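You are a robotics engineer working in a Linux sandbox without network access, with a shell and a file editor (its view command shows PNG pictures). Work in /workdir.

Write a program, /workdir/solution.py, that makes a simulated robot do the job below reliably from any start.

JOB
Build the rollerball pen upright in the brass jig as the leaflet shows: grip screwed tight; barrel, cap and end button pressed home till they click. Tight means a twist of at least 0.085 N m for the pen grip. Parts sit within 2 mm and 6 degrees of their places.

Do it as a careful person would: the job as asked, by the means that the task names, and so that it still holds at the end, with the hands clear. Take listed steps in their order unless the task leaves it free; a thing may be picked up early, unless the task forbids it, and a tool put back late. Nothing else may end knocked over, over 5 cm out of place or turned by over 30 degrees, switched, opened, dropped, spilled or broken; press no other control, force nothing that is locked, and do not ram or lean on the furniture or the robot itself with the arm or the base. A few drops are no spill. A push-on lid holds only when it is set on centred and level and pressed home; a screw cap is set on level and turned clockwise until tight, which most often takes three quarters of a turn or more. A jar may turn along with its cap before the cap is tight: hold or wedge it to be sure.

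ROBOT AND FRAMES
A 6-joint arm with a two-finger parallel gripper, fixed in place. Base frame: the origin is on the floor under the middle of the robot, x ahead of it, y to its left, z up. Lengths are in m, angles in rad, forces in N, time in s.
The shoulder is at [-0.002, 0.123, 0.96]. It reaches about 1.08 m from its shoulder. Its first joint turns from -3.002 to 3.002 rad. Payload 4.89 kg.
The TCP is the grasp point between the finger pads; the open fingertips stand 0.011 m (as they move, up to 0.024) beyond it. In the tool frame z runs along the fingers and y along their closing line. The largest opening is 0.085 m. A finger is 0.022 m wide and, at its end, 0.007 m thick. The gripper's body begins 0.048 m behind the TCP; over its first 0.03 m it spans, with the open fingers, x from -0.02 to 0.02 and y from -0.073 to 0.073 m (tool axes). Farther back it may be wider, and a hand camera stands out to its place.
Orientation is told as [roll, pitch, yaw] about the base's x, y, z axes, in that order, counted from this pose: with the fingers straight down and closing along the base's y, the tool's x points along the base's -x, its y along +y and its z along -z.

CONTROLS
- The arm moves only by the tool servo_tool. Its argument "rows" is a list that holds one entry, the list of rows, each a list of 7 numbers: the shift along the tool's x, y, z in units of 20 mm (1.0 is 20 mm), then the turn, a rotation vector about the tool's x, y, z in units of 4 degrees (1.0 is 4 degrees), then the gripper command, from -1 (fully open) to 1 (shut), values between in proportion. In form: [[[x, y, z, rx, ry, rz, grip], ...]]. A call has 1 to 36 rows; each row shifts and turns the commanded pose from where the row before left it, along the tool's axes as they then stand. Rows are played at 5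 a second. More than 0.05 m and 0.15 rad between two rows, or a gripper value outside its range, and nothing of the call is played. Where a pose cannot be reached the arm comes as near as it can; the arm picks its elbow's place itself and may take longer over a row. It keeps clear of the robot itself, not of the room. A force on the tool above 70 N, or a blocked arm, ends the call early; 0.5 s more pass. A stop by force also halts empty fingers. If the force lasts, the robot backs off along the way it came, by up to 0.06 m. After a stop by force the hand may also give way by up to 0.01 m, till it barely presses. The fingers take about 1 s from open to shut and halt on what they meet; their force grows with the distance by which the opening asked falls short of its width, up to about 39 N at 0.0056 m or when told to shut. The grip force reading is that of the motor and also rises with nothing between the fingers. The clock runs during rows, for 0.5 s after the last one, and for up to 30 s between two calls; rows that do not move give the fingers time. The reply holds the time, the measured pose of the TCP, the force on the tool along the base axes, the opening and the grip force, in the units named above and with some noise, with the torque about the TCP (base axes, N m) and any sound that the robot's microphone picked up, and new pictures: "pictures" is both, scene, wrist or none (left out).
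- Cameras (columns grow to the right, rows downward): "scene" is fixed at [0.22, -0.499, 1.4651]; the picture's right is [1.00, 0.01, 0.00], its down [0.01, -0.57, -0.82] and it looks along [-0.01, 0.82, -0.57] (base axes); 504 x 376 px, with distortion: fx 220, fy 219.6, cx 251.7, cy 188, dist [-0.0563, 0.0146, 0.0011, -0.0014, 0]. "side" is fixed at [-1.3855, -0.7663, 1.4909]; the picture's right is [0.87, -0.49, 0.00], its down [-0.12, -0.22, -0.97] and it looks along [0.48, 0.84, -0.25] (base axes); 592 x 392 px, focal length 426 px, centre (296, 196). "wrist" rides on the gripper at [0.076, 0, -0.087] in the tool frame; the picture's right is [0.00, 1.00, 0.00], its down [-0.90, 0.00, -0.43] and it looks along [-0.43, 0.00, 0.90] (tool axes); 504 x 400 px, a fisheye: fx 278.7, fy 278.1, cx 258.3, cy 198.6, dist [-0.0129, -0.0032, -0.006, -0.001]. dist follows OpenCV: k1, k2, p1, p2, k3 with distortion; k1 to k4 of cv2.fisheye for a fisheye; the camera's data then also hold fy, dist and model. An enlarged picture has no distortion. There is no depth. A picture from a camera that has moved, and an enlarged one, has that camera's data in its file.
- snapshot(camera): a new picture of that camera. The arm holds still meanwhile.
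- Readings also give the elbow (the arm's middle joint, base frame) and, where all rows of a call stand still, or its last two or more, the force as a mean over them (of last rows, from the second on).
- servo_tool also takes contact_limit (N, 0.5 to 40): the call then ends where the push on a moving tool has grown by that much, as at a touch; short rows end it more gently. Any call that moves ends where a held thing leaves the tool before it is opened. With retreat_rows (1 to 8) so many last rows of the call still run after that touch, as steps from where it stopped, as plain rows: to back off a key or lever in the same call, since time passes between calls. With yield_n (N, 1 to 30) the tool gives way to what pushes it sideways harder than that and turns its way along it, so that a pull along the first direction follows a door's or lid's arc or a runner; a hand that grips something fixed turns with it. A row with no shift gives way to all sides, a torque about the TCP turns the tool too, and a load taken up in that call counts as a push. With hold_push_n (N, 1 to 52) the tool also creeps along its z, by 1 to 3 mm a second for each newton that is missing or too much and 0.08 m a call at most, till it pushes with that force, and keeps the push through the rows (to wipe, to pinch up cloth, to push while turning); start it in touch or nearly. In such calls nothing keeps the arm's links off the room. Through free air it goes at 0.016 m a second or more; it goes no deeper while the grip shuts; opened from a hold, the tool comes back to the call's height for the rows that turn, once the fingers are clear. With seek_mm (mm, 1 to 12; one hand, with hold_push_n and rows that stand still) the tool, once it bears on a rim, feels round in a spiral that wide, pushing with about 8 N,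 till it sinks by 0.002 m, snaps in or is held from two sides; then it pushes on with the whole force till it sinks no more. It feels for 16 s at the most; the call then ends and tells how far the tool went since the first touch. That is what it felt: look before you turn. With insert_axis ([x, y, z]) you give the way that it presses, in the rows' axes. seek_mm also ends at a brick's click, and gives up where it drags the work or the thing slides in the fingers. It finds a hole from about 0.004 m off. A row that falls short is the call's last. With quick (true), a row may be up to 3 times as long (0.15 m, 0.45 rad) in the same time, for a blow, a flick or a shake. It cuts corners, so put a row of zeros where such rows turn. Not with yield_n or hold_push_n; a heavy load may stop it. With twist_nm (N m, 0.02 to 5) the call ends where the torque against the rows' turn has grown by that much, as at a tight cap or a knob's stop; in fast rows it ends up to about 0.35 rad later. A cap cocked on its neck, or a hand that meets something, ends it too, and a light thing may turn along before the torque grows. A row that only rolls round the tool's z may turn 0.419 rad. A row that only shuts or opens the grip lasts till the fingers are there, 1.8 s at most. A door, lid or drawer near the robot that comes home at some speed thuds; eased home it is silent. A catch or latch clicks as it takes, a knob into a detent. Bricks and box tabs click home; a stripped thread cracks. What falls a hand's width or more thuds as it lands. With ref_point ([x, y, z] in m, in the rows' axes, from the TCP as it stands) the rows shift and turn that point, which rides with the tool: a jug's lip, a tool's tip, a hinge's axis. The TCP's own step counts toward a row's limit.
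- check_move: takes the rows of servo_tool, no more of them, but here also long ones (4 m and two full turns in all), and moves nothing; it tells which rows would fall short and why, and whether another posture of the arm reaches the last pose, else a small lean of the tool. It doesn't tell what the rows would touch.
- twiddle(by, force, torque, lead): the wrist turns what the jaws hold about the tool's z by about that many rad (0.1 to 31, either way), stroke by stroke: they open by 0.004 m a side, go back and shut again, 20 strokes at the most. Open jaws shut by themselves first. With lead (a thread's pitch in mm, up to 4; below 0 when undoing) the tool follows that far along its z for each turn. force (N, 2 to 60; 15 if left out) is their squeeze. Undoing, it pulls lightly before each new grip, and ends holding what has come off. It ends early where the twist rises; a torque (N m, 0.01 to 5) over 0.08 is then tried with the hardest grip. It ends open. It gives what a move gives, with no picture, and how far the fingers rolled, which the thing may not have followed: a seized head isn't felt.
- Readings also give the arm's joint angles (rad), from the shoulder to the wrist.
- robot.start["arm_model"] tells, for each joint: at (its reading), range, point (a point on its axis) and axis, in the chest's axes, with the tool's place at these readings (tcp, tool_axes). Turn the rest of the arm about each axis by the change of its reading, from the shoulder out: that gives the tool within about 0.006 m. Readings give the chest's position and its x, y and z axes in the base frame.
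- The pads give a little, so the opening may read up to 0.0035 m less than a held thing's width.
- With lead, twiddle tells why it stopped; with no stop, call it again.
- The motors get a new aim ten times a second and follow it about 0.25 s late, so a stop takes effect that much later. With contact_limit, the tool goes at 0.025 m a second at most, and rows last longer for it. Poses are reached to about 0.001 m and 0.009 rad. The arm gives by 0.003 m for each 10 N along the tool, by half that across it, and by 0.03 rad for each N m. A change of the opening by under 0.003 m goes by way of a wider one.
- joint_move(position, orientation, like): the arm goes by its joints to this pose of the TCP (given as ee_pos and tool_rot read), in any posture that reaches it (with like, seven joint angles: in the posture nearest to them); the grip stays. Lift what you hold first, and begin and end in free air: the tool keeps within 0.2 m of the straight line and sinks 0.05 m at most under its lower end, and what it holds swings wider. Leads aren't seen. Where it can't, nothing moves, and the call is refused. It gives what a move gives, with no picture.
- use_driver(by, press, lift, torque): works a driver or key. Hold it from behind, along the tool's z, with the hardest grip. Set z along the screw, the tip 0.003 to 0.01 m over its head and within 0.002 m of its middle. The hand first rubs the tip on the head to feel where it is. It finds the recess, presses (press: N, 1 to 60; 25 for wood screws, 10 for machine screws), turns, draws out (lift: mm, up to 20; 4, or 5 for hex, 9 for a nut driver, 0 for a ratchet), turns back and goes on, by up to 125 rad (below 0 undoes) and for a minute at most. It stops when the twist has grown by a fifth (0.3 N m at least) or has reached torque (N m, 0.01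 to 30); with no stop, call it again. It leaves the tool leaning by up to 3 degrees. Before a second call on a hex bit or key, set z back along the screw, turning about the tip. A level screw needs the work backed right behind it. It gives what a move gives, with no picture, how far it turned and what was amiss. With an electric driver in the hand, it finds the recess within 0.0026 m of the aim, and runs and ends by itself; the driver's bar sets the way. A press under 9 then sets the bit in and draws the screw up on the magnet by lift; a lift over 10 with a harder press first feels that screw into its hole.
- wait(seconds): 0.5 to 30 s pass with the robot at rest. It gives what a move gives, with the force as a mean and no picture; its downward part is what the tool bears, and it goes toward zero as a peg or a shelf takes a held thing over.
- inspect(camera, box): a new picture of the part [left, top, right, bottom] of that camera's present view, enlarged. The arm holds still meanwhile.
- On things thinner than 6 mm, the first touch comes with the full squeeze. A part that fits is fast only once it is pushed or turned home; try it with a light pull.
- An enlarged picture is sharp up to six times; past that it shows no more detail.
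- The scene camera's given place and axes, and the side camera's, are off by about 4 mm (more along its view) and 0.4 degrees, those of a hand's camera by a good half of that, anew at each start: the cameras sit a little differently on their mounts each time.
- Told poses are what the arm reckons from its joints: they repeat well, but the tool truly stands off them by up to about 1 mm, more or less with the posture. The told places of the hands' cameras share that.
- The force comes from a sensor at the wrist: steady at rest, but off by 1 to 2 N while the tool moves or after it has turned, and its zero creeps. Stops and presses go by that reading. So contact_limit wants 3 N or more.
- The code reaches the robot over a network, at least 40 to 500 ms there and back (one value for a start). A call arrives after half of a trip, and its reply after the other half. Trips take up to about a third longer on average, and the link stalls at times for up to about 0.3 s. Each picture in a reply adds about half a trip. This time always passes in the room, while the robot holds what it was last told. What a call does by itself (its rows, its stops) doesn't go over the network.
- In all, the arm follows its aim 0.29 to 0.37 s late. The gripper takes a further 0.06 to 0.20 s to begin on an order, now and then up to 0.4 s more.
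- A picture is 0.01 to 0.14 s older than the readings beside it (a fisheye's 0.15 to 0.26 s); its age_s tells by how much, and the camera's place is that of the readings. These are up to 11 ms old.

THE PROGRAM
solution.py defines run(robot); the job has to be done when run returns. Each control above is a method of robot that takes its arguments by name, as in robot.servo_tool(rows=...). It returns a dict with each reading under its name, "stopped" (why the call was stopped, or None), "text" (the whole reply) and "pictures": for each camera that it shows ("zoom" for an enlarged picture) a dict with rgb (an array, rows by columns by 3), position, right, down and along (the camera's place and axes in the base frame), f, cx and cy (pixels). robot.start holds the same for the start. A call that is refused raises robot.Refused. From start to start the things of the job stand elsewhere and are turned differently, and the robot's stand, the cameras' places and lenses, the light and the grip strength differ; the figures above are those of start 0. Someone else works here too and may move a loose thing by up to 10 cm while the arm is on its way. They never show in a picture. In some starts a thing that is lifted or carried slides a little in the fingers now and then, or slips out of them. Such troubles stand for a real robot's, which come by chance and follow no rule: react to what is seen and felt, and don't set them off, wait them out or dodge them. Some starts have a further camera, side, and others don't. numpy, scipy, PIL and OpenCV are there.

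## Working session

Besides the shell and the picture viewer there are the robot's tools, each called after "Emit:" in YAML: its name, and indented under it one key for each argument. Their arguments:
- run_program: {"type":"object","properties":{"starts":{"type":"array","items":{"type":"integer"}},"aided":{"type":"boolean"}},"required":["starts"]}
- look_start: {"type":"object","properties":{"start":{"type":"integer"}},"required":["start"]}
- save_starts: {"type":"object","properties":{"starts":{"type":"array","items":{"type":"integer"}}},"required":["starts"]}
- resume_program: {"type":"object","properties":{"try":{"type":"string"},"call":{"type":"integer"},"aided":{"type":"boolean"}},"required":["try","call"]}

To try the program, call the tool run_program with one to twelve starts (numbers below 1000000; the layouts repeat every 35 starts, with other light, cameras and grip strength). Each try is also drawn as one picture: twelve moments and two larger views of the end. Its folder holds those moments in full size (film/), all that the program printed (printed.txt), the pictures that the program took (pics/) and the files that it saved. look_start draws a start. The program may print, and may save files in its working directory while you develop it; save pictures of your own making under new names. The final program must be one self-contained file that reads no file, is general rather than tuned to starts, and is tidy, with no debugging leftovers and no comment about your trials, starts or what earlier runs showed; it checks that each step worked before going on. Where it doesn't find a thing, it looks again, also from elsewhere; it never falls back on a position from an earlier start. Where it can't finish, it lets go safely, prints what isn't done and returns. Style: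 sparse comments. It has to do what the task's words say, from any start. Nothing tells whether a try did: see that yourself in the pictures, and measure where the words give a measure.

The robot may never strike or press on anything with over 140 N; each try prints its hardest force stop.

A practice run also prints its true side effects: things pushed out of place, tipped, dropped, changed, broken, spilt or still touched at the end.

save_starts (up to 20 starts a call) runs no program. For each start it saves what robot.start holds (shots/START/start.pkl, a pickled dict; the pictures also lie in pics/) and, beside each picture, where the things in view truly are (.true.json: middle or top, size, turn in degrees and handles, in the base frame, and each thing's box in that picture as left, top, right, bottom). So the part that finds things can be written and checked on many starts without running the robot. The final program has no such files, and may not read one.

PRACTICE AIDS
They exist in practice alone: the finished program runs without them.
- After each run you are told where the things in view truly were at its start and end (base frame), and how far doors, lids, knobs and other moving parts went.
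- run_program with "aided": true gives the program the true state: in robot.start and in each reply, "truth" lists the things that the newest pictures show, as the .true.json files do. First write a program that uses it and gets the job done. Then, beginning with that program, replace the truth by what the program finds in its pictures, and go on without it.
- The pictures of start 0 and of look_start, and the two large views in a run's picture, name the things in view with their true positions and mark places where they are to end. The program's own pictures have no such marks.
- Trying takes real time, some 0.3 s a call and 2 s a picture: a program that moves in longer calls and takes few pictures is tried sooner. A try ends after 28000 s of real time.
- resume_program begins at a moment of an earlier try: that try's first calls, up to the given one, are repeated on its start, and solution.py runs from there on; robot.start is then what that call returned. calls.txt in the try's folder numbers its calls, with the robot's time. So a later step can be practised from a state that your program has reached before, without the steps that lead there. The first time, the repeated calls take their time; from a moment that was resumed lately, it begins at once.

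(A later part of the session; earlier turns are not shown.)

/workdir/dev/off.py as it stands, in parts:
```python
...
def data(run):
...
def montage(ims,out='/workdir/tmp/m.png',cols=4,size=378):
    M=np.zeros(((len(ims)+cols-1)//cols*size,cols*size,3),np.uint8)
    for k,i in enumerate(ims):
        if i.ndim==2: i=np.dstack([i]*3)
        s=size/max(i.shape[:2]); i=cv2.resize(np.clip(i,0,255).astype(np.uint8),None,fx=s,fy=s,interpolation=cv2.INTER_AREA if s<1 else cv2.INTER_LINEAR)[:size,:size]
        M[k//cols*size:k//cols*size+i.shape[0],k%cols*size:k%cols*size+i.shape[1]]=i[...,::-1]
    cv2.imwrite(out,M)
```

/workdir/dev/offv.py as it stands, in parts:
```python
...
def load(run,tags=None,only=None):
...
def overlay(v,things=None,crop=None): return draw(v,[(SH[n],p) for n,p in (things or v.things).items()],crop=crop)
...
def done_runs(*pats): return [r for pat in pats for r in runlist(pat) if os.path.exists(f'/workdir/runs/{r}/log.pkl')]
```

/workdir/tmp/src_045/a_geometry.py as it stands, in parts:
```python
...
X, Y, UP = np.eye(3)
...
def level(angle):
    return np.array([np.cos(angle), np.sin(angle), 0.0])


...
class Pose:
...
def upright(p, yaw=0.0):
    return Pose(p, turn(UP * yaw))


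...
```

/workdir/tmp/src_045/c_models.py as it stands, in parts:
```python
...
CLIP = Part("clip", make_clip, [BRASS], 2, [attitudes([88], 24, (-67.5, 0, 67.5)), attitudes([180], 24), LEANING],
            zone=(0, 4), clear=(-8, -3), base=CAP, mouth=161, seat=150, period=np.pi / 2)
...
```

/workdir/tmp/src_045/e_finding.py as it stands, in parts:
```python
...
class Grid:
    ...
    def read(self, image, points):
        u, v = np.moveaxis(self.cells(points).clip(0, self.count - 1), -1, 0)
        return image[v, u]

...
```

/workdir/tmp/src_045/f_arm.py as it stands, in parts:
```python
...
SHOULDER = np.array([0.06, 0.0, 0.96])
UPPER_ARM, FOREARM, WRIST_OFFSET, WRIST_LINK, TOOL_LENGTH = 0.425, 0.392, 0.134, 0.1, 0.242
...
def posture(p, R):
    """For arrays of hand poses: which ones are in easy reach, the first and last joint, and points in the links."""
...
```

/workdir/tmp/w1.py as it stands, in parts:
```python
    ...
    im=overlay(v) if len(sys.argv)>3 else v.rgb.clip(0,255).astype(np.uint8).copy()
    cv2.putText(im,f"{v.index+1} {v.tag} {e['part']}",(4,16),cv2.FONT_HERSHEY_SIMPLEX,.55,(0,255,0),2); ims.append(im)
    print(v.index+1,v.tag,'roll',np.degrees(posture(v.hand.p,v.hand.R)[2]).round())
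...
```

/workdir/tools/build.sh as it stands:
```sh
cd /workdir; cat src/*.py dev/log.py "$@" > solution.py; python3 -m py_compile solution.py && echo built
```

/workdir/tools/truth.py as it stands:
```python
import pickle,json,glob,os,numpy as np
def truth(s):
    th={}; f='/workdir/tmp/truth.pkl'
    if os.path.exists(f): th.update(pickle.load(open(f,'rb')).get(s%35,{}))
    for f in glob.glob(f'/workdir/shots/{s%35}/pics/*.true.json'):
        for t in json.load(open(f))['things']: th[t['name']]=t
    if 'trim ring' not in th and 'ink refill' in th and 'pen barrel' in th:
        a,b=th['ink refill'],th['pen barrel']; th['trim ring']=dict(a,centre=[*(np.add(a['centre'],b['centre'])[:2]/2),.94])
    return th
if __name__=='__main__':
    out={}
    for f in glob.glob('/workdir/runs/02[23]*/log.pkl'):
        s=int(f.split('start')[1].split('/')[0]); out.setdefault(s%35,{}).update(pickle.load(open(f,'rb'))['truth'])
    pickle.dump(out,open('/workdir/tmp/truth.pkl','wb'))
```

```bash
cd /workdir; cat runs/045_start238/say.txt; bash tools/build.sh
```

```text
[1 0s v0] [-3.0, -9.3, -6.6] [0.614, 0.287, -0.912]
[2 678s v0] [-3.0, -9.9, -6.0]
[5 682s v1] [-3.4, -9.1, -6.6]
built
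```

Emit:
run_program:
  starts: [245,248,249,250,251,252,253,254]

```text
start 245: the program ran to its end; ended at 1667 s after 750 calls; force stops 0; side effects: none; picture: runs/046_start245/film.png
truly, at the start (base frame, m): ink refill middle [0.136, 0.838, 0.967], turned -68.0 degrees; trim ring middle [0.114, 0.893, 0.94], turned -68.0 degrees; pocket clip middle [0.272, 0.606, 0.926], turned 84.0 degrees; pen barrel middle [0.092, 0.949, 0.955], turned -68.0 degrees; pen grip middle [0.256, 0.827, 0.927], turned -74.0 degrees; pen cap middle [0.126, 0.695, 0.928], turned 4.0 degrees; end button middle [0.335, 0.588, 0.907], turned 104.0 degrees; peg board middle [0.244, 0.608, 0.934], turned -89.0 degrees; pen parts block middle [0.114, 0.893, 0.922], turned -68.0 degrees
truly, at the end (base frame, m): ink refill middle [0.239, 0.794, 0.977], turned 54.0 degrees; trim ring middle [0.239, 0.794, 1.002], turned -95.0 degrees; pocket clip middle [0.239, 0.794, 1.035], turned -92.0 degrees; pen barrel middle [0.24, 0.795, 0.961], turned -94.0 degrees; pen cap middle [0.24, 0.795, 1.033], turned 5.0 degrees; end button middle [0.239, 0.795, 1.061], turned 127.0 degrees; leaflet middle [0.444, 0.836, 1.033], turned -88.0 degrees; peg board middle [0.244, 0.608, 0.934], turned -89.0 degrees; pen parts block middle [0.114, 0.894, 0.922], turned -68.0 degrees; top drawer middle [0.225, 0.8, 0.779], slid to 0.0 (shut 0.0, open 0.475)
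truly, parts that move: top drawer slides from 0 (shut) to 475 (open) mm: 0 at the start, 0 to 0 on the way, 0 at the end; second drawer slides from 0 (shut) to 475 (open) mm: 0 at the start, 0 to 0 on the way, 0 at the end; third drawer slides from 0 (shut) to 475 (open) mm: 0 at the start, 0 to 0 on the way, 0 at the end
refill: a move ended early (stopped in row 9: the held thing left the tool; the commanded pose is now the measured one)
refill: the fingers missed the refill
refill: the fingers missed the refill

start 248: the program ran to its end; ended at 800 s after 356 calls; force stops 0; side effects: none; picture: runs/046_start248/film.png
truly, at the start (base frame, m): ink refill middle [0.671, 0.425, 0.967], turned -160.0 degrees; trim ring middle [0.728, 0.445, 0.94], turned -160.0 degrees; pocket clip middle [0.456, 0.271, 0.925], turned 64.0 degrees; pen barrel middle [0.784, 0.466, 0.955], turned -160.0 degrees; pen grip middle [0.38, 0.201, 0.933], turned 109.0 degrees; pen cap middle [0.618, 0.254, 0.94], turned -39.0 degrees; end button middle [0.486, 0.046, 0.907], turned 137.0 degrees; peg board middle [0.425, 0.275, 0.934], turned -138.0 degrees; leaflet middle [0.8, 0.196, 1.033], turned -143.0 degrees; pen parts block middle [0.728, 0.445, 0.922], turned -160.0 degrees; top drawer middle [0.619, 0.3, 0.779], slid to 0.0 (shut 0.0, open 0.475)
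truly, at the end (base frame, m): ink refill middle [0.625, 0.286, 0.977], turned 172.0 degrees; trim ring middle [0.625, 0.287, 1.002], turned 171.0 degrees; pocket clip middle [0.423, 0.278, 0.928], turned 30.0 degrees; pen barrel middle [0.626, 0.286, 0.961], turned 160.0 degrees; pen cap middle [0.626, 0.286, 1.033], turned -88.0 degrees; end button middle [0.486, 0.046, 0.907], turned 137.0 degrees; peg board middle [0.425, 0.275, 0.934], turned -138.0 degrees; top drawer middle [0.619, 0.3, 0.779], slid to 0.0 (shut 0.0, open 0.475); pen parts block middle [0.728, 0.446, 0.922], turned -160.0 degrees; leaflet middle [0.8, 0.196, 1.033], turned -143.0 degrees
truly, parts that move: top drawer slides from 0 (shut) to 475 (open) mm: 0 at the start, 0 to 0 on the way, 0 at the end; second drawer slides from 0 (shut) to 475 (open) mm: 0 at the start, 0 to 0 on the way, 0 at the end
clip: the fingers met something
clip: a move ended early (out of reach)
clip: the fingers met something
clip: a move ended early (out of reach)
clip: the fingers met something
clip: a move ended early (out of reach)
clip: the fingers met something
clip: a move ended early (out of reach)
Stopped: the clip could not be mounted. Not done: clip, end button

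start 249: the program ran to its end; ended at 868 s after 340 calls; force stops 0; side effects: none; picture: runs/046_start249/film.png
truly, at the start (base frame, m): ink refill middle [0.745, 0.381, 0.967], turned -130.0 degrees; pen barrel middle [0.823, 0.473, 0.955], turned -130.0 degrees; pen grip middle [0.549, 0.318, 0.915], turned -12.0 degrees; pen cap middle [0.693, 0.253, 0.928], turned 41.0 degrees; end button middle [0.566, 0.363, 0.907], turned 169.0 degrees
truly, at the end (base frame, m): ink refill middle [0.626, 0.286, 0.977], turned -139.0 degrees; trim ring middle [0.625, 0.287, 1.002], turned -156.0 degrees; pocket clip middle [0.625, 0.286, 1.035], turned -135.0 degrees; pen barrel middle [0.626, 0.286, 0.961], turned -140.0 degrees; pen cap middle [0.626, 0.286, 1.033], turned 34.0 degrees; end button middle [0.626, 0.286, 1.061], turned 160.0 degrees; peg board middle [0.492, 0.153, 0.934], turned -138.0 degrees; leaflet middle [0.776, 0.115, 1.033], turned -136.0 degrees; pen parts block middle [0.784, 0.427, 0.922], turned -130.0 degrees; top drawer middle [0.619, 0.3, 0.779], slid to 0.0 (shut 0.0, open 0.475)
truly, parts that move: top drawer slides from 0 (shut) to 475 (open) mm: 0 at the start, 0 to 0 on the way, 0 at the end; second drawer slides from 0 (shut) to 475 (open) mm: 0 at the start, 0 to 0 on the way, 0 at the end; third drawer slides from 0 (shut) to 475 (open) mm: 0 at the start, 0 to 0 on the way, 0 at the end

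start 250: the program ran to its end; ended at 834 s after 369 calls; force stops 0; side effects: none; picture: runs/046_start250/film.png
truly, at the start (base frame, m): ink refill middle [0.662, 0.268, 0.967], turned -159.0 degrees; pocket clip middle [0.508, 0.108, 0.925], turned 67.0 degrees; pen barrel middle [0.774, 0.31, 0.955], turned -159.0 degrees; pen grip middle [0.716, 0.145, 0.915], turned 174.0 degrees; pen cap middle [0.511, 0.239, 0.928], turned -135.0 degrees; end button middle [0.556, 0.17, 0.907], turned 8.0 degrees
truly, at the end (base frame, m): ink refill middle [0.661, 0.181, 0.977], turned -172.0 degrees; trim ring middle [0.66, 0.18, 1.002], turned -168.0 degrees; pocket clip middle [0.66, 0.179, 1.035], turned -134.0 degrees; pen barrel middle [0.661, 0.18, 0.961], turned 162.0 degrees; pen cap middle [0.66, 0.18, 1.033], turned -147.0 degrees; end button middle [0.66, 0.18, 1.061], turned 74.0 degrees; leaflet middle [0.751, 0.002, 1.033], turned -135.0 degrees; peg board middle [0.536, 0.077, 0.934], turned -152.0 degrees; pen parts block middle [0.718, 0.289, 0.922], turned -159.0 degrees; top drawer middle [0.654, 0.194, 0.779], slid to 0.0 (shut 0.0, open 0.475)
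truly, parts that move: top drawer slides from 0 (shut) to 475 (open) mm: 0 at the start, 0 to 0 on the way, 0 at the end; second drawer slides from 0 (shut) to 475 (open) mm: 0 at the start, 0 to 0 on the way, 0 at the end; third drawer slides from 0 (shut) to 475 (open) mm: 0 at the start, 0 to 0 on the way, 0 at the end
grip: a move ended early (stopped in row 12: the held thing left the tool; the commanded pose is now the measured one)

start 251: the program ran to its end; ended at 765 s after 336 calls; force stops 0; side effects: none; picture: runs/046_start251/film.png
truly, at the start (base frame, m): ink refill middle [0.84, 0.302, 0.967], turned -140.0 degrees; pocket clip middle [0.616, 0.057, 0.925], turned 0.0 degrees; pen barrel middle [0.932, 0.379, 0.955], turned -140.0 degrees; pen grip middle [0.604, 0.09, 0.933], turned -21.0 degrees; pen cap middle [0.671, 0.264, 0.928], turned 142.0 degrees; end button middle [0.46, 0.193, 0.907], turned 169.0 degrees; peg board middle [0.616, 0.063, 0.934], turned -139.0 degrees
truly, at the end (base frame, m): ink refill middle [0.696, 0.215, 0.978], turned -151.0 degrees; trim ring middle [0.696, 0.216, 1.002], turned -156.0 degrees; pocket clip middle [0.695, 0.215, 1.035], turned -132.0 degrees; pen barrel middle [0.696, 0.216, 0.961], turned -140.0 degrees; pen cap middle [0.696, 0.216, 1.033], turned 161.0 degrees; end button middle [0.696, 0.216, 1.061], turned -178.0 degrees; peg board middle [0.616, 0.063, 0.934], turned -139.0 degrees; leaflet middle [0.862, 0.05, 1.033], turned -135.0 degrees; pen parts block middle [0.886, 0.341, 0.922], turned -140.0 degrees; top drawer middle [0.69, 0.23, 0.779], slid to 0.0 (shut 0.0, open 0.475)
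truly, parts that move: top drawer slides from 0 (shut) to 475 (open) mm: 0 at the start, 0 to 0 on the way, 0 at the end; second drawer slides from 0 (shut) to 475 (open) mm: 0 at the start, 0 to 0 on the way, 0 at the end

start 252: the program ran to its end; ended at 929 s after 363 calls; force stops 0; side effects: none; picture: runs/046_start252/film.png
truly, at the start (base frame, m): ink refill middle [0.586, -0.048, 0.967], turned -113.0 degrees; trim ring middle [0.61, 0.008, 0.94], turned -113.0 degrees; pocket clip middle [0.643, -0.379, 0.925], turned 24.0 degrees; pen barrel middle [0.633, 0.063, 0.955], turned -113.0 degrees; pen grip middle [0.822, -0.072, 0.915], turned -13.0 degrees; pen cap middle [0.638, -0.179, 0.928], turned -56.0 degrees; end button middle [0.711, -0.144, 0.919], turned -155.0 degrees; pen parts block middle [0.61, 0.008, 0.922], turned -113.0 degrees
truly, at the end (base frame, m): trim ring middle [0.739, -0.154, 1.002], turned -119.0 degrees; pocket clip middle [0.739, -0.155, 1.035], turned -86.0 degrees; pen barrel middle [0.74, -0.155, 0.961], turned -92.0 degrees; pen cap middle [0.739, -0.154, 1.033], turned -51.0 degrees; end button middle [0.739, -0.154, 1.061], turned -170.0 degrees; leaflet middle [0.952, -0.1, 1.033], turned -91.0 degrees; peg board middle [0.69, -0.334, 0.934], turned -88.0 degrees; pen parts block middle [0.61, 0.008, 0.922], turned -113.0 degrees; top drawer middle [0.725, -0.15, 0.779], slid to 0.0 (shut 0.0, open 0.475)
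truly, parts that move: top drawer slides from 0 (shut) to 475 (open) mm: 0 at the start, 0 to 0 on the way, 0 at the end; second drawer slides from 0 (shut) to 475 (open) mm: 0 at the start, 0 to 0 on the way, 0 at the end; third drawer slides from 0 (shut) to 475 (open) mm: 0 at the start, 0 to 0 on the way, 0 at the end
refill: a move ended early (stopped in row 6: the held thing left the tool; the commanded pose is now the measured one)

start 253: the program ran to its end; ended at 775 s after 331 calls; force stops 0; side effects: none; picture: runs/046_start253/film.png
truly, at the start (base frame, m): ink refill middle [0.736, 0.289, 0.967], turned -145.0 degrees; trim ring middle [0.785, 0.324, 0.94], turned -145.0 degrees; pocket clip middle [0.576, 0.085, 0.926], turned 108.0 degrees; pen barrel middle [0.834, 0.358, 0.955], turned -145.0 degrees; pen grip middle [0.615, 0.16, 0.933], turned -51.0 degrees; pen cap middle [0.855, 0.18, 0.928], turned 125.0 degrees; end button middle [0.702, 0.343, 0.907], turned 171.0 degrees; peg board middle [0.566, 0.162, 0.934], turned -106.0 degrees
truly, at the end (base frame, m): ink refill middle [0.732, 0.18, 0.977], turned -168.0 degrees; trim ring middle [0.731, 0.18, 1.002], turned -158.0 degrees; pocket clip middle [0.73, 0.179, 1.035], turned -138.0 degrees; pen barrel middle [0.732, 0.18, 0.961], turned -140.0 degrees; pen cap middle [0.732, 0.18, 1.033], turned 125.0 degrees; end button middle [0.732, 0.18, 1.061], turned -177.0 degrees; peg board middle [0.566, 0.162, 0.934], turned -106.0 degrees; pen parts block middle [0.785, 0.323, 0.922], turned -145.0 degrees; leaflet middle [0.896, 0.015, 1.033], turned -135.0 degrees; top drawer middle [0.725, 0.194, 0.779], slid to 0.0 (shut 0.0, open 0.475)
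truly, parts that move: top drawer slides from 0 (shut) to 475 (open) mm: 0 at the start, 0 to 0 on the way, 0 at the end; second drawer slides from 0 (shut) to 475 (open) mm: 0 at the start, 0 to 0 on the way, 0 at the end

start 254: the program ran to its end; ended at 1248 s after 512 calls; force stops 0; side effects: none; picture: runs/046_start254/film.png
truly, at the start (base frame, m): ink refill middle [0.722, 0.259, 0.967], turned -141.0 degrees; trim ring middle [0.768, 0.297, 0.94], turned -141.0 degrees; pocket clip middle [0.455, 0.149, 0.925], turned -11.0 degrees; pen barrel middle [0.814, 0.335, 0.955], turned -141.0 degrees; pen grip middle [0.665, 0.394, 0.915], turned 120.0 degrees; pen cap middle [0.657, 0.177, 0.928], turned 133.0 degrees; end button middle [0.513, 0.291, 0.907], turned 110.0 degrees; peg board middle [0.441, 0.157, 0.934], turned -139.0 degrees
truly, at the end (base frame, m): ink refill middle [0.626, 0.215, 0.977], turned -165.0 degrees; trim ring middle [0.626, 0.216, 1.002], turned -153.0 degrees; pocket clip middle [0.626, 0.215, 1.035], turned -134.0 degrees; pen barrel middle [0.626, 0.216, 0.961], turned -135.0 degrees; pen cap middle [0.627, 0.216, 1.033], turned 141.0 degrees; end button middle [0.627, 0.216, 1.061], turned 106.0 degrees; peg board middle [0.441, 0.157, 0.934], turned -139.0 degrees; pen parts block middle [0.768, 0.297, 0.922], turned -141.0 degrees; leaflet middle [0.852, 0.106, 1.033], turned -138.0 degrees; top drawer middle [0.619, 0.23, 0.779], slid to 0.0 (shut 0.0, open 0.475)
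truly, parts that move: top drawer slides from 0 (shut) to 475 (open) mm: 0 at the start, 0 to 0 on the way, 0 at the end; second drawer slides from 0 (shut) to 475 (open) mm: 0 at the start, 0 to 0 on the way, 0 at the end; third drawer slides from 0 (shut) to 475 (open) mm: 0 at the start, 0 to 0 on the way, 0 at the end
```

```bash
cd /workdir; export OMP_NUM_THREADS=1 OPENBLAS_NUM_THREADS=1; awk '/== clip/{f=1} f' runs/046_start248/say.txt | cut -c1-300 | head -40; echo; head -3 runs/046_start252/say.txt | cut -c1-100; grep "survey jig" runs/046_start252/say.txt | cut -c1-150; awk '/== clip/{f=1} f' runs/046_start252/say.txt | grep "on pen\|turn_clip\|==" | cut -c1-200
```

```text
[275 631s v68] == clip
[275 631s v68]  plan DETOUR 0.04 lean 18 -> -49 open 12.7
[279 642s v69]   fit approach q 0.76 moved [ 0.6 -0.   0. ] turn [0.1 0.1 0.2] 
[283 651s v69]  picked w 4.1 miss [ 0.3  0.  -0.4]
[286 663s v69]     descend 13.8 3.5 met foot [-214.8  -16.7   29.8] F [-0.2, -0.3, 0.9]
[289 667s v69]  put_down
[291 670s v69]  empty_hand
[296 682s v71]   examine clip [409.6 271.  929.2] -> ['clip']
[296 682s v71]   search_everywhere
[296 682s v71]  find_again clip 
[296 682s v71]  plan direct 0.31 lean 54 -> -35 open 25.4
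[299 691s v72]   fit approach q 0.79 moved [-0.5 -0.1  0. ] turn [-0.1  0.1  0.5] 
[303 697s v72]  pick RAISED Trouble('the fingers met something')
[305 700s v72]   MOVE RAISED a move ended early (out of reach) goal [394.4 264.3 973. ] lean 54 roll -11 easy True miss [-0.5 -0.3 20.8] 0 q [ 11.5 -13.8   0.  157.1 195.7  76.1 -10.5] t: 699.9
[305 700s v72]  empty_hand RAISED Trouble('a move ended early (out of reach)')
[307 702s v72]  empty_hand
[312 714s v74]   examine clip [407.9 271.1 929.2] -> ['clip']
[312 714s v74]   search_everywhere
[312 714s v74]  find_again clip 
[312 714s v74]  plan direct 0.31 lean 54 -> -35 open 25.4
[315 724s v75]   fit approach q 0.83 moved [-1.5 -0.7 -0. ] turn [-0.2 -0.1 -0.5] 
[319 729s v75]  pick RAISED Trouble('the fingers met something')
[321 732s v75]   MOVE RAISED a move ended early (out of reach) goal [392.8 262.9 973.1] lean 54 roll -10 easy True miss [ 1.7  1.  23.1] 1 q [ 11.1 -13.8   0.  157.3 196.4  75.6 -10.4] t: 731.7
[321 732s v75]  empty_hand RAISED Trouble('a move ended early (out of reach)')
[323 734s v75]  empty_hand
[328 746s v77]   examine clip [406.9 270.7 929.2] -> ['clip']
[328 746s v77]   search_everywhere
[328 746s v77]  find_again clip 
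[328 746s v77]  plan direct 0.31 lean 54 -> -35 open 25.4
[331 756s v78]   fit approach q 0.81 moved [-1.2 -0.7 -0. ] turn [-0.2 -0.1 -0.4] 
[335 761s v78]  pick RAISED Trouble('the fingers met something')
[337 764s v78]   MOVE RAISED a move ended early (out of reach) goal [394.  264.2 973.2] lean 54 roll -10 easy True miss [ 0.2  0.2 20.5] 0 q [ 11.5 -13.4   0.  157.2 196.2  76.  -10.2] t: 764.0
[337 764s v78]  empty_hand RAISED Trouble('a move ended early (out of reach)')
[339 767s v78]  empty_hand
[344 779s v80]   examine clip [407.3 270.7 929.2] -> ['clip']
[344 779s v80]   search_everywhere
[344 779s v80]  find_again clip 
[344 779s v80]  plan direct 0.3 lean 54 -> -35 open 25.4
[347 788s v81]   fit approach q 0.78 moved [-1.8 -1.  -0. ] turn [-0.  -0.   0.1] 
[351 793s v81]  pick RAISED Trouble('the fingers met something')

[11 18s v6]  find_jig
[23 51s v12]  calibrate
[47 119s v24]  examine barrel [632.9  63.6 905.9] -> ['barrel']
[84 212s v39] survey jig [ 739.4 -154.9  899.5] -90.1 cal [ 0.8  0.9 -3.4 -3.   2.5  3.9] 
[249 676s v74] == clip
[299 790s v82]  on pen 0.6 yaw -1.7
[299 790s v82] == end button
[324 850s v87]  on pen 0.8 yaw -0.0
[328 857s v89] on pen 0.5 yaw -13.9
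[340 882s v90] turn_clip
[344 890s v92] on pen 0.5 yaw 19.4
[356 915s v93] turn_clip
[360 922s v95] on pen 0.5 yaw 0.5
```

```bash
cd /workdir; export OMP_NUM_THREADS=1 OPENBLAS_NUM_THREADS=1; python tools/rep.py 046 12 2>&1 | cut -c1-170 | grep -v "put_down$" | head -70
```

```text
## 046_start245 (L0) ok [750 1667s v233] end cpu 141 blocks {'refill': 1, 'ring': 1, 'grip': 1, 'clip': 2} turns 3
    105 234s v43 barrel: push_home RAISED short
    126 271s v48 barrel: fit see_on_pen q 0.57 moved [-0.4 -0.7 2.6] turn [ 0.9 -0.4 0.7]
    129 284s v48 barrel: press_on 35 -2.8
    145 314s v51 refill: * servo_tool stopped in row 9: the held thing left the tool; the commanded pose is now the measured one [-1.1, -0.6, 0.0]
    145 314s v51 refill: MOVE RAISED a move ended early (stopped in row 9: the held thing left th goal [ 253.1 824.5 1136.2] lean 9 roll 4 easy False miss [ 0.2 0.3 -1.7]
    199 431s v76 refill: MOVE RAISED a move ended early (out of reach) goal [ 309.7 304.7 1258.9] lean 14 roll -114 easy True miss [-170.9 76.6 -2.5] 134 q [ 66.6 -16.3 0
    200 432s v76 refill: MOVE RAISED a move ended early (out of reach) goal [ 389.2 288.4 1227.8] lean -32 roll 37 easy True miss [-250.4 92.9 28.6] 55 q [ 66.6 -16.3 0. 
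    201 433s v76 refill: MOVE RAISED a move ended early (out of reach) goal [ 325.6 325.5 1258.9] lean 14 roll -126 easy True miss [-186.8 55.8 -2.5] 149 q [ 66.6 -16.3 0
    202 435s v76 refill: MOVE RAISED a move ended early (out of reach) goal [ -48. 425.4 1258.9] lean 14 roll 63 easy True miss [132.9 -32.3 -1.7] 21 q [ 74.6 -15.5 0. 88
    203 436s v76 refill: MOVE RAISED a move ended early (out of reach) goal [ -32. 404.6 1258.9] lean 14 roll 44 easy True miss [117. -11.5 -1.7] 36 q [ 74.6 -15.5 0. 88.
    204 437s v76 refill: MOVE RAISED a move ended early (out of reach) goal [ -58.1 449.5 1258.9] lean 14 roll 80 easy True miss [138.9 -54.8 -1.6] 6 q [ 75.3 -15.2 0. 88
    205 438s v76 refill: MOVE RAISED a move ended early (out of reach) goal [ -48. 425.4 1258.9] lean 14 roll 63 easy True miss [128.9 -30.7 -1.6] 21 q [ 75.3 -15.2 0. 88
    ... 20 more
## 046_start248 (L3) FAIL [356 800s v81] end cpu 50 blocks {'ring': 7, 'grip': 1, 'clip': 1} turns 0
    303 697s v72 clip: pick RAISED Trouble('the fingers met something')
    305 700s v72 clip: MOVE RAISED a move ended early (out of reach) goal [394.4 264.3 973. ] lean 54 roll -11 easy True miss [-0.5 -0.3 20.8] 0 q [ 11.5 -13.8 0. 157.1 1
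    305 700s v72 clip: empty_hand RAISED Trouble('a move ended early (out of reach)')
    319 729s v75 clip: pick RAISED Trouble('the fingers met something')
    321 732s v75 clip: MOVE RAISED a move ended early (out of reach) goal [392.8 262.9 973.1] lean 54 roll -10 easy True miss [ 1.7 1. 23.1] 1 q [ 11.1 -13.8 0. 157.3 196
    321 732s v75 clip: empty_hand RAISED Trouble('a move ended early (out of reach)')
    335 761s v78 clip: pick RAISED Trouble('the fingers met something')
    337 764s v78 clip: MOVE RAISED a move ended early (out of reach) goal [394. 264.2 973.2] lean 54 roll -10 easy True miss [ 0.2 0.2 20.5] 0 q [ 11.5 -13.4 0. 157.2 196
    337 764s v78 clip: empty_hand RAISED Trouble('a move ended early (out of reach)')
    351 793s v81 clip: pick RAISED Trouble('the fingers met something')
    353 796s v81 clip: MOVE RAISED a move ended early (out of reach) goal [395.2 263.2 973. ] lean 54 roll -11 easy True miss [-0.7 0.1 23.6] 0 q [ 10.9 -14.2 0. 157.3 19
    ... 1 more
## 046_start249 (L4) ok [340 868s v93] end cpu 58 blocks {'ring': 2, 'grip': 1, 'clip': 1} turns 1
    254 678s v72 clip: fit approach q 0.0 moved [0. 0.1 0. ] turn [-0. 0. 0.]
## 046_start250 (L5) ok [369 834s v89] end cpu 58 blocks {'ring': 3, 'grip': 1, 'clip': 1} turns 1
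    192 394s v56 grip: * servo_tool stopped in row 12: the held thing left the tool; the commanded pose is now the measured one [0.3, 1.6, 0.9]
    192 394s v56 grip: MOVE RAISED a move ended early (stopped in row 12: the held thing left t goal [ 697.8 183.6 1079.6] lean 1 roll 0 easy True miss [ 6.4 -14.2 -52.5]
## 046_start251 (L6) ok [336 765s v89] end cpu 58 blocks {'grip': 1, 'clip': 1} turns 2
## 046_start252 (L7) ok [363 928s v95] end cpu 62 blocks {'grip': 1, 'clip': 1} turns 2
    120 291s v46 refill: * servo_tool stopped in row 6: the held thing left the tool; the commanded pose is now the measured one [-0.2, 0.1, -0.1]
    120 291s v46 refill: MOVE RAISED a move ended early (stopped in row 6: the held thing left th goal [ 585.4 -47. 1056.5] lean 0 roll -5 easy True miss [0.3 0.3 0.2] 0 
    344 890s v92 button: fit see_on_pen q 0.19 moved [-0.7 0.9 0.5] turn [-0.3 -0.1 19.4]
## 046_start253 (L8) ok [331 775s v86] end cpu 59 blocks {'grip': 1, 'clip': 1} turns 1
    263 644s v73 clip: fit fit_grasp q 0.82 moved [-0.7 -0.1 -2.7] turn [ 0.3 -0. 1.2]
## 046_start254 (L9) ok [512 1248s v114] end cpu 83 blocks {'grip': 1, 'clip': 31} turns 2
    141 368s v64 barrel: fit fit_grasp q 0.66 moved [ 0.5 -0.6 2.6] turn [ 0.1 -0.2 0.2]
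    289 804s v93 clip: fit fit_grasp q 0.62 moved [-0.1 -1. -4.1] turn [ 3.9 -1.1 -9. ]
    353 925s v95 clip: feel_in False
    406 1024s v97 clip: feel_in False
    410 1031s v98 clip: fit fit_grasp q 0.62 moved [-0.2 -1.2 -2.8] turn [-3.7 0.7 0.8]
```

```bash
cd /workdir; export OMP_NUM_THREADS=1 OPENBLAS_NUM_THREADS=1; python - <<'EOF'
import pickle,glob,numpy as np
f=sorted(glob.glob('/workdir/shots/*/start.pkl'))[0]
m=pickle.load(open(f,'rb'))['arm_model']
for j in (m['joints'] if isinstance(m,dict) and 'joints' in m else m): print(j if not isinstance(j,dict) else (np.degrees(j['range']).round(),j['point'],j['axis']))
EOF
cat > tmp/q6.py <<'EOF'
exec(open('/workdir/dev/off.py').read()); exec(open('/workdir/dev/offv.py').read())
def sp(p,R):
    e=posture(p,R)[3][0]-SHOULDER; b=posture(p,R)[1]; s=np.linalg.norm(e)
    bend=np.arccos((s*s+UPPER_ARM**2-FOREARM**2)/(2*s*UPPER_ARM)); return s,np.degrees(np.arctan2(e@level(b),e[2])-bend)
rows=[]
for run in done_runs('037*','035*','040*','046*','028*','030*'):
    for i,e in enumerate(data(run)['log']): rows.append((*sp(e['p'],e['R']),e['tag'],run))
rows.sort(); print(*[(round(r[0],3),round(r[1]),r[2],r[3]) for r in rows[:14]],sep='\n')
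rows.sort(key=lambda r:r[1]); print(*[(round(r[0],3),round(r[1]),r[2],r[3]) for r in rows[:14]],sep='\n')
print(collections.Counter(r[2] for r in rows if r[1]<-8))
print(sp(np.array([.3944,.2643,.9938]),data('046_start248')['log'][71]['R']))
EOF
python tmp/q6.py
```

```text
at
range
point
axis
slides
tcp
tool_axes
(np.float64(0.152), -7, 'approach', '046_start248')
(np.float64(0.153), -8, 'approach', '046_start248')
(np.float64(0.154), -8, 'approach', '046_start248')
(np.float64(0.154), -7, 'approach', '046_start248')
(np.float64(0.205), -11, 'approach', '046_start249')
(np.float64(0.215), -9, 'approach', '040_start230')
(np.float64(0.217), -9, 'approach', '046_start250')
(np.float64(0.225), -7, 'approach', '037_start204')
(np.float64(0.226), -7, 'approach', '037_start196')
(np.float64(0.23), 1, 'approach', '030_start167')
(np.float64(0.23), -6, 'approach', '037_start200')
(np.float64(0.231), -5, 'approach', '040_start230')
(np.float64(0.25), 6, 'approach', '046_start245')
(np.float64(0.253), -2, 'approach', '040_start243')
(np.float64(0.41), -17, 'examine', '037_start204')
(np.float64(0.408), -17, 'calibrate', '046_start254')
(np.float64(0.587), -17, 'scan', '046_start250')
(np.float64(0.41), -17, 'calibrate', '030_start149')
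(np.float64(0.394), -17, 'calibrate', '046_start248')
(np.float64(0.385), -17, 'examine', '040_start238')
(np.float64(0.393), -17, 'examine', '046_start251')
(np.float64(0.411), -17, 'examine', '035_start153')
(np.float64(0.386), -17, 'examine', '040_start238')
(np.float64(0.387), -17, 'examine', '040_start238')
(np.float64(0.387), -17, 'examine', '040_start238')
(np.float64(0.387), -17, 'examine', '040_start238')
(np.float64(0.58), -17, 'scan', '028_start145')
(np.float64(0.388), -17, 'examine', '040_start238')
Counter({'examine': 199, 'scan': 58, 'confirm_jig': 32, 'approach': 16, 'calibrate': 9, 'find_again': 3})
(np.float64(0.16545113293724573), np.float64(-13.536531693937825))/workdir/tmp/q6.py:4: RuntimeWarning: invalid value encountered in arccos
  bend=np.arccos((s*s+UPPER_ARM**2-FOREARM**2)/(2*s*UPPER_ARM)); return s,np.degrees(np.arctan2(e@level(b),e[2])-bend)
```

```bash
cd /workdir; export OMP_NUM_THREADS=1 OPENBLAS_NUM_THREADS=1; awk '/== end button/{f=1} f' runs/046_start252/say.txt | cut -c1-170; cat > tmp/q7.py <<'EOF'
exec(open('/workdir/dev/off.py').read()); exec(open('/workdir/dev/offv.py').read())
V,D=load('046_start252',only=[80,81,87,88,90,91,93,94]); ims=[]
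for v in V:
    e=D['log'][v.index]; th={n:Pose(*p) for n,p in e['things'].items()}
    c=upright(th['jig'].p+CLIP.seat*UP,th['jig'].yaw)
    im=overlay(v,{'clip':c}); cv2.putText(im,f"{v.index+1}",(4,16),cv2.FONT_HERSHEY_SIMPLEX,.55,(0,255,0),2); ims.append(im)
montage(ims,cols=4)
EOF
python tmp/q7.py
```

```text
[299 790s v82] == end button
[299 790s v82]  plan direct 0.04 lean 27 -> 27 open 22.9
[302 798s v83]   fit approach q 0.42 moved [-0.4 -0.  -0. ] turn [-0.  -0.1 -0.1] 
[305 812s v83]  picked w 16.1 miss [-1.2  0.8  0.6]
[308 820s v84]   fit fit_grasp q 0.67 moved [ 0.7 -0.2  0.6] turn [-0.2 -0.4 -0. ] 
[308 820s v84]   fit fit_grasp q 0.68 moved [ 0.4 -0.1  0.8] turn [ 0.1 -0.4  0. ] 
[308 820s v84]   fit fit_grasp q 0.69 moved [-0.1  0.   0.1] turn [ 0.5 -0.  -0. ] 
[309 820s v85]   pen off [-0.1  0.7]
[312 827s v85]    descend 7.2 3.5 free foot [  0.2   0.9 164.3] F [0.0, 0.3, 0.3]
[315 834s v85]     descend 8.4 4.8 free foot [  0.    0.9 156. ] F [0.5, 0.2, 1.3]
[315 834s v85]  feel_in True
[316 837s v85]       * servo_tool heard: snap None [-0.7, -0.4, 12.1]
[316 837s v85]     descend 8.3 16 free foot [  0.1   0.5 154.8] F [-0.7, -0.4, 12.1]
[324 850s v87]    fit see_on_pen q 0.45 moved [-0.4  1.1  0.8] turn [ 0.2  0.  -0. ] 
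[324 850s v87]  on pen 0.8 yaw -0.0
[328 857s v89]   fit see_on_pen q 0.22 moved [-0.5  0.9  0.5] turn [ -0.3   0.1 -12.2] 
[328 857s v89] on pen 0.5 yaw -13.9
[331 865s v90]   pen off [-0.5  0.7]
[340 882s v90] turn_clip
[344 890s v92]   fit see_on_pen q 0.19 moved [-0.7  0.9  0.5] turn [-0.3 -0.1 19.4] 
[344 890s v92] on pen 0.5 yaw 19.4
[347 897s v93]   pen off [-0.7  0.6]
[356 915s v93] turn_clip
[360 922s v95]   fit see_on_pen q 0.26 moved [-0.8  0.5  0.5] turn [-0.3  0.3  0.5] 
[360 922s v95] on pen 0.5 yaw 0.5
[362 927s v95] empty_hand
[363 928s v95] end cpu 62
```

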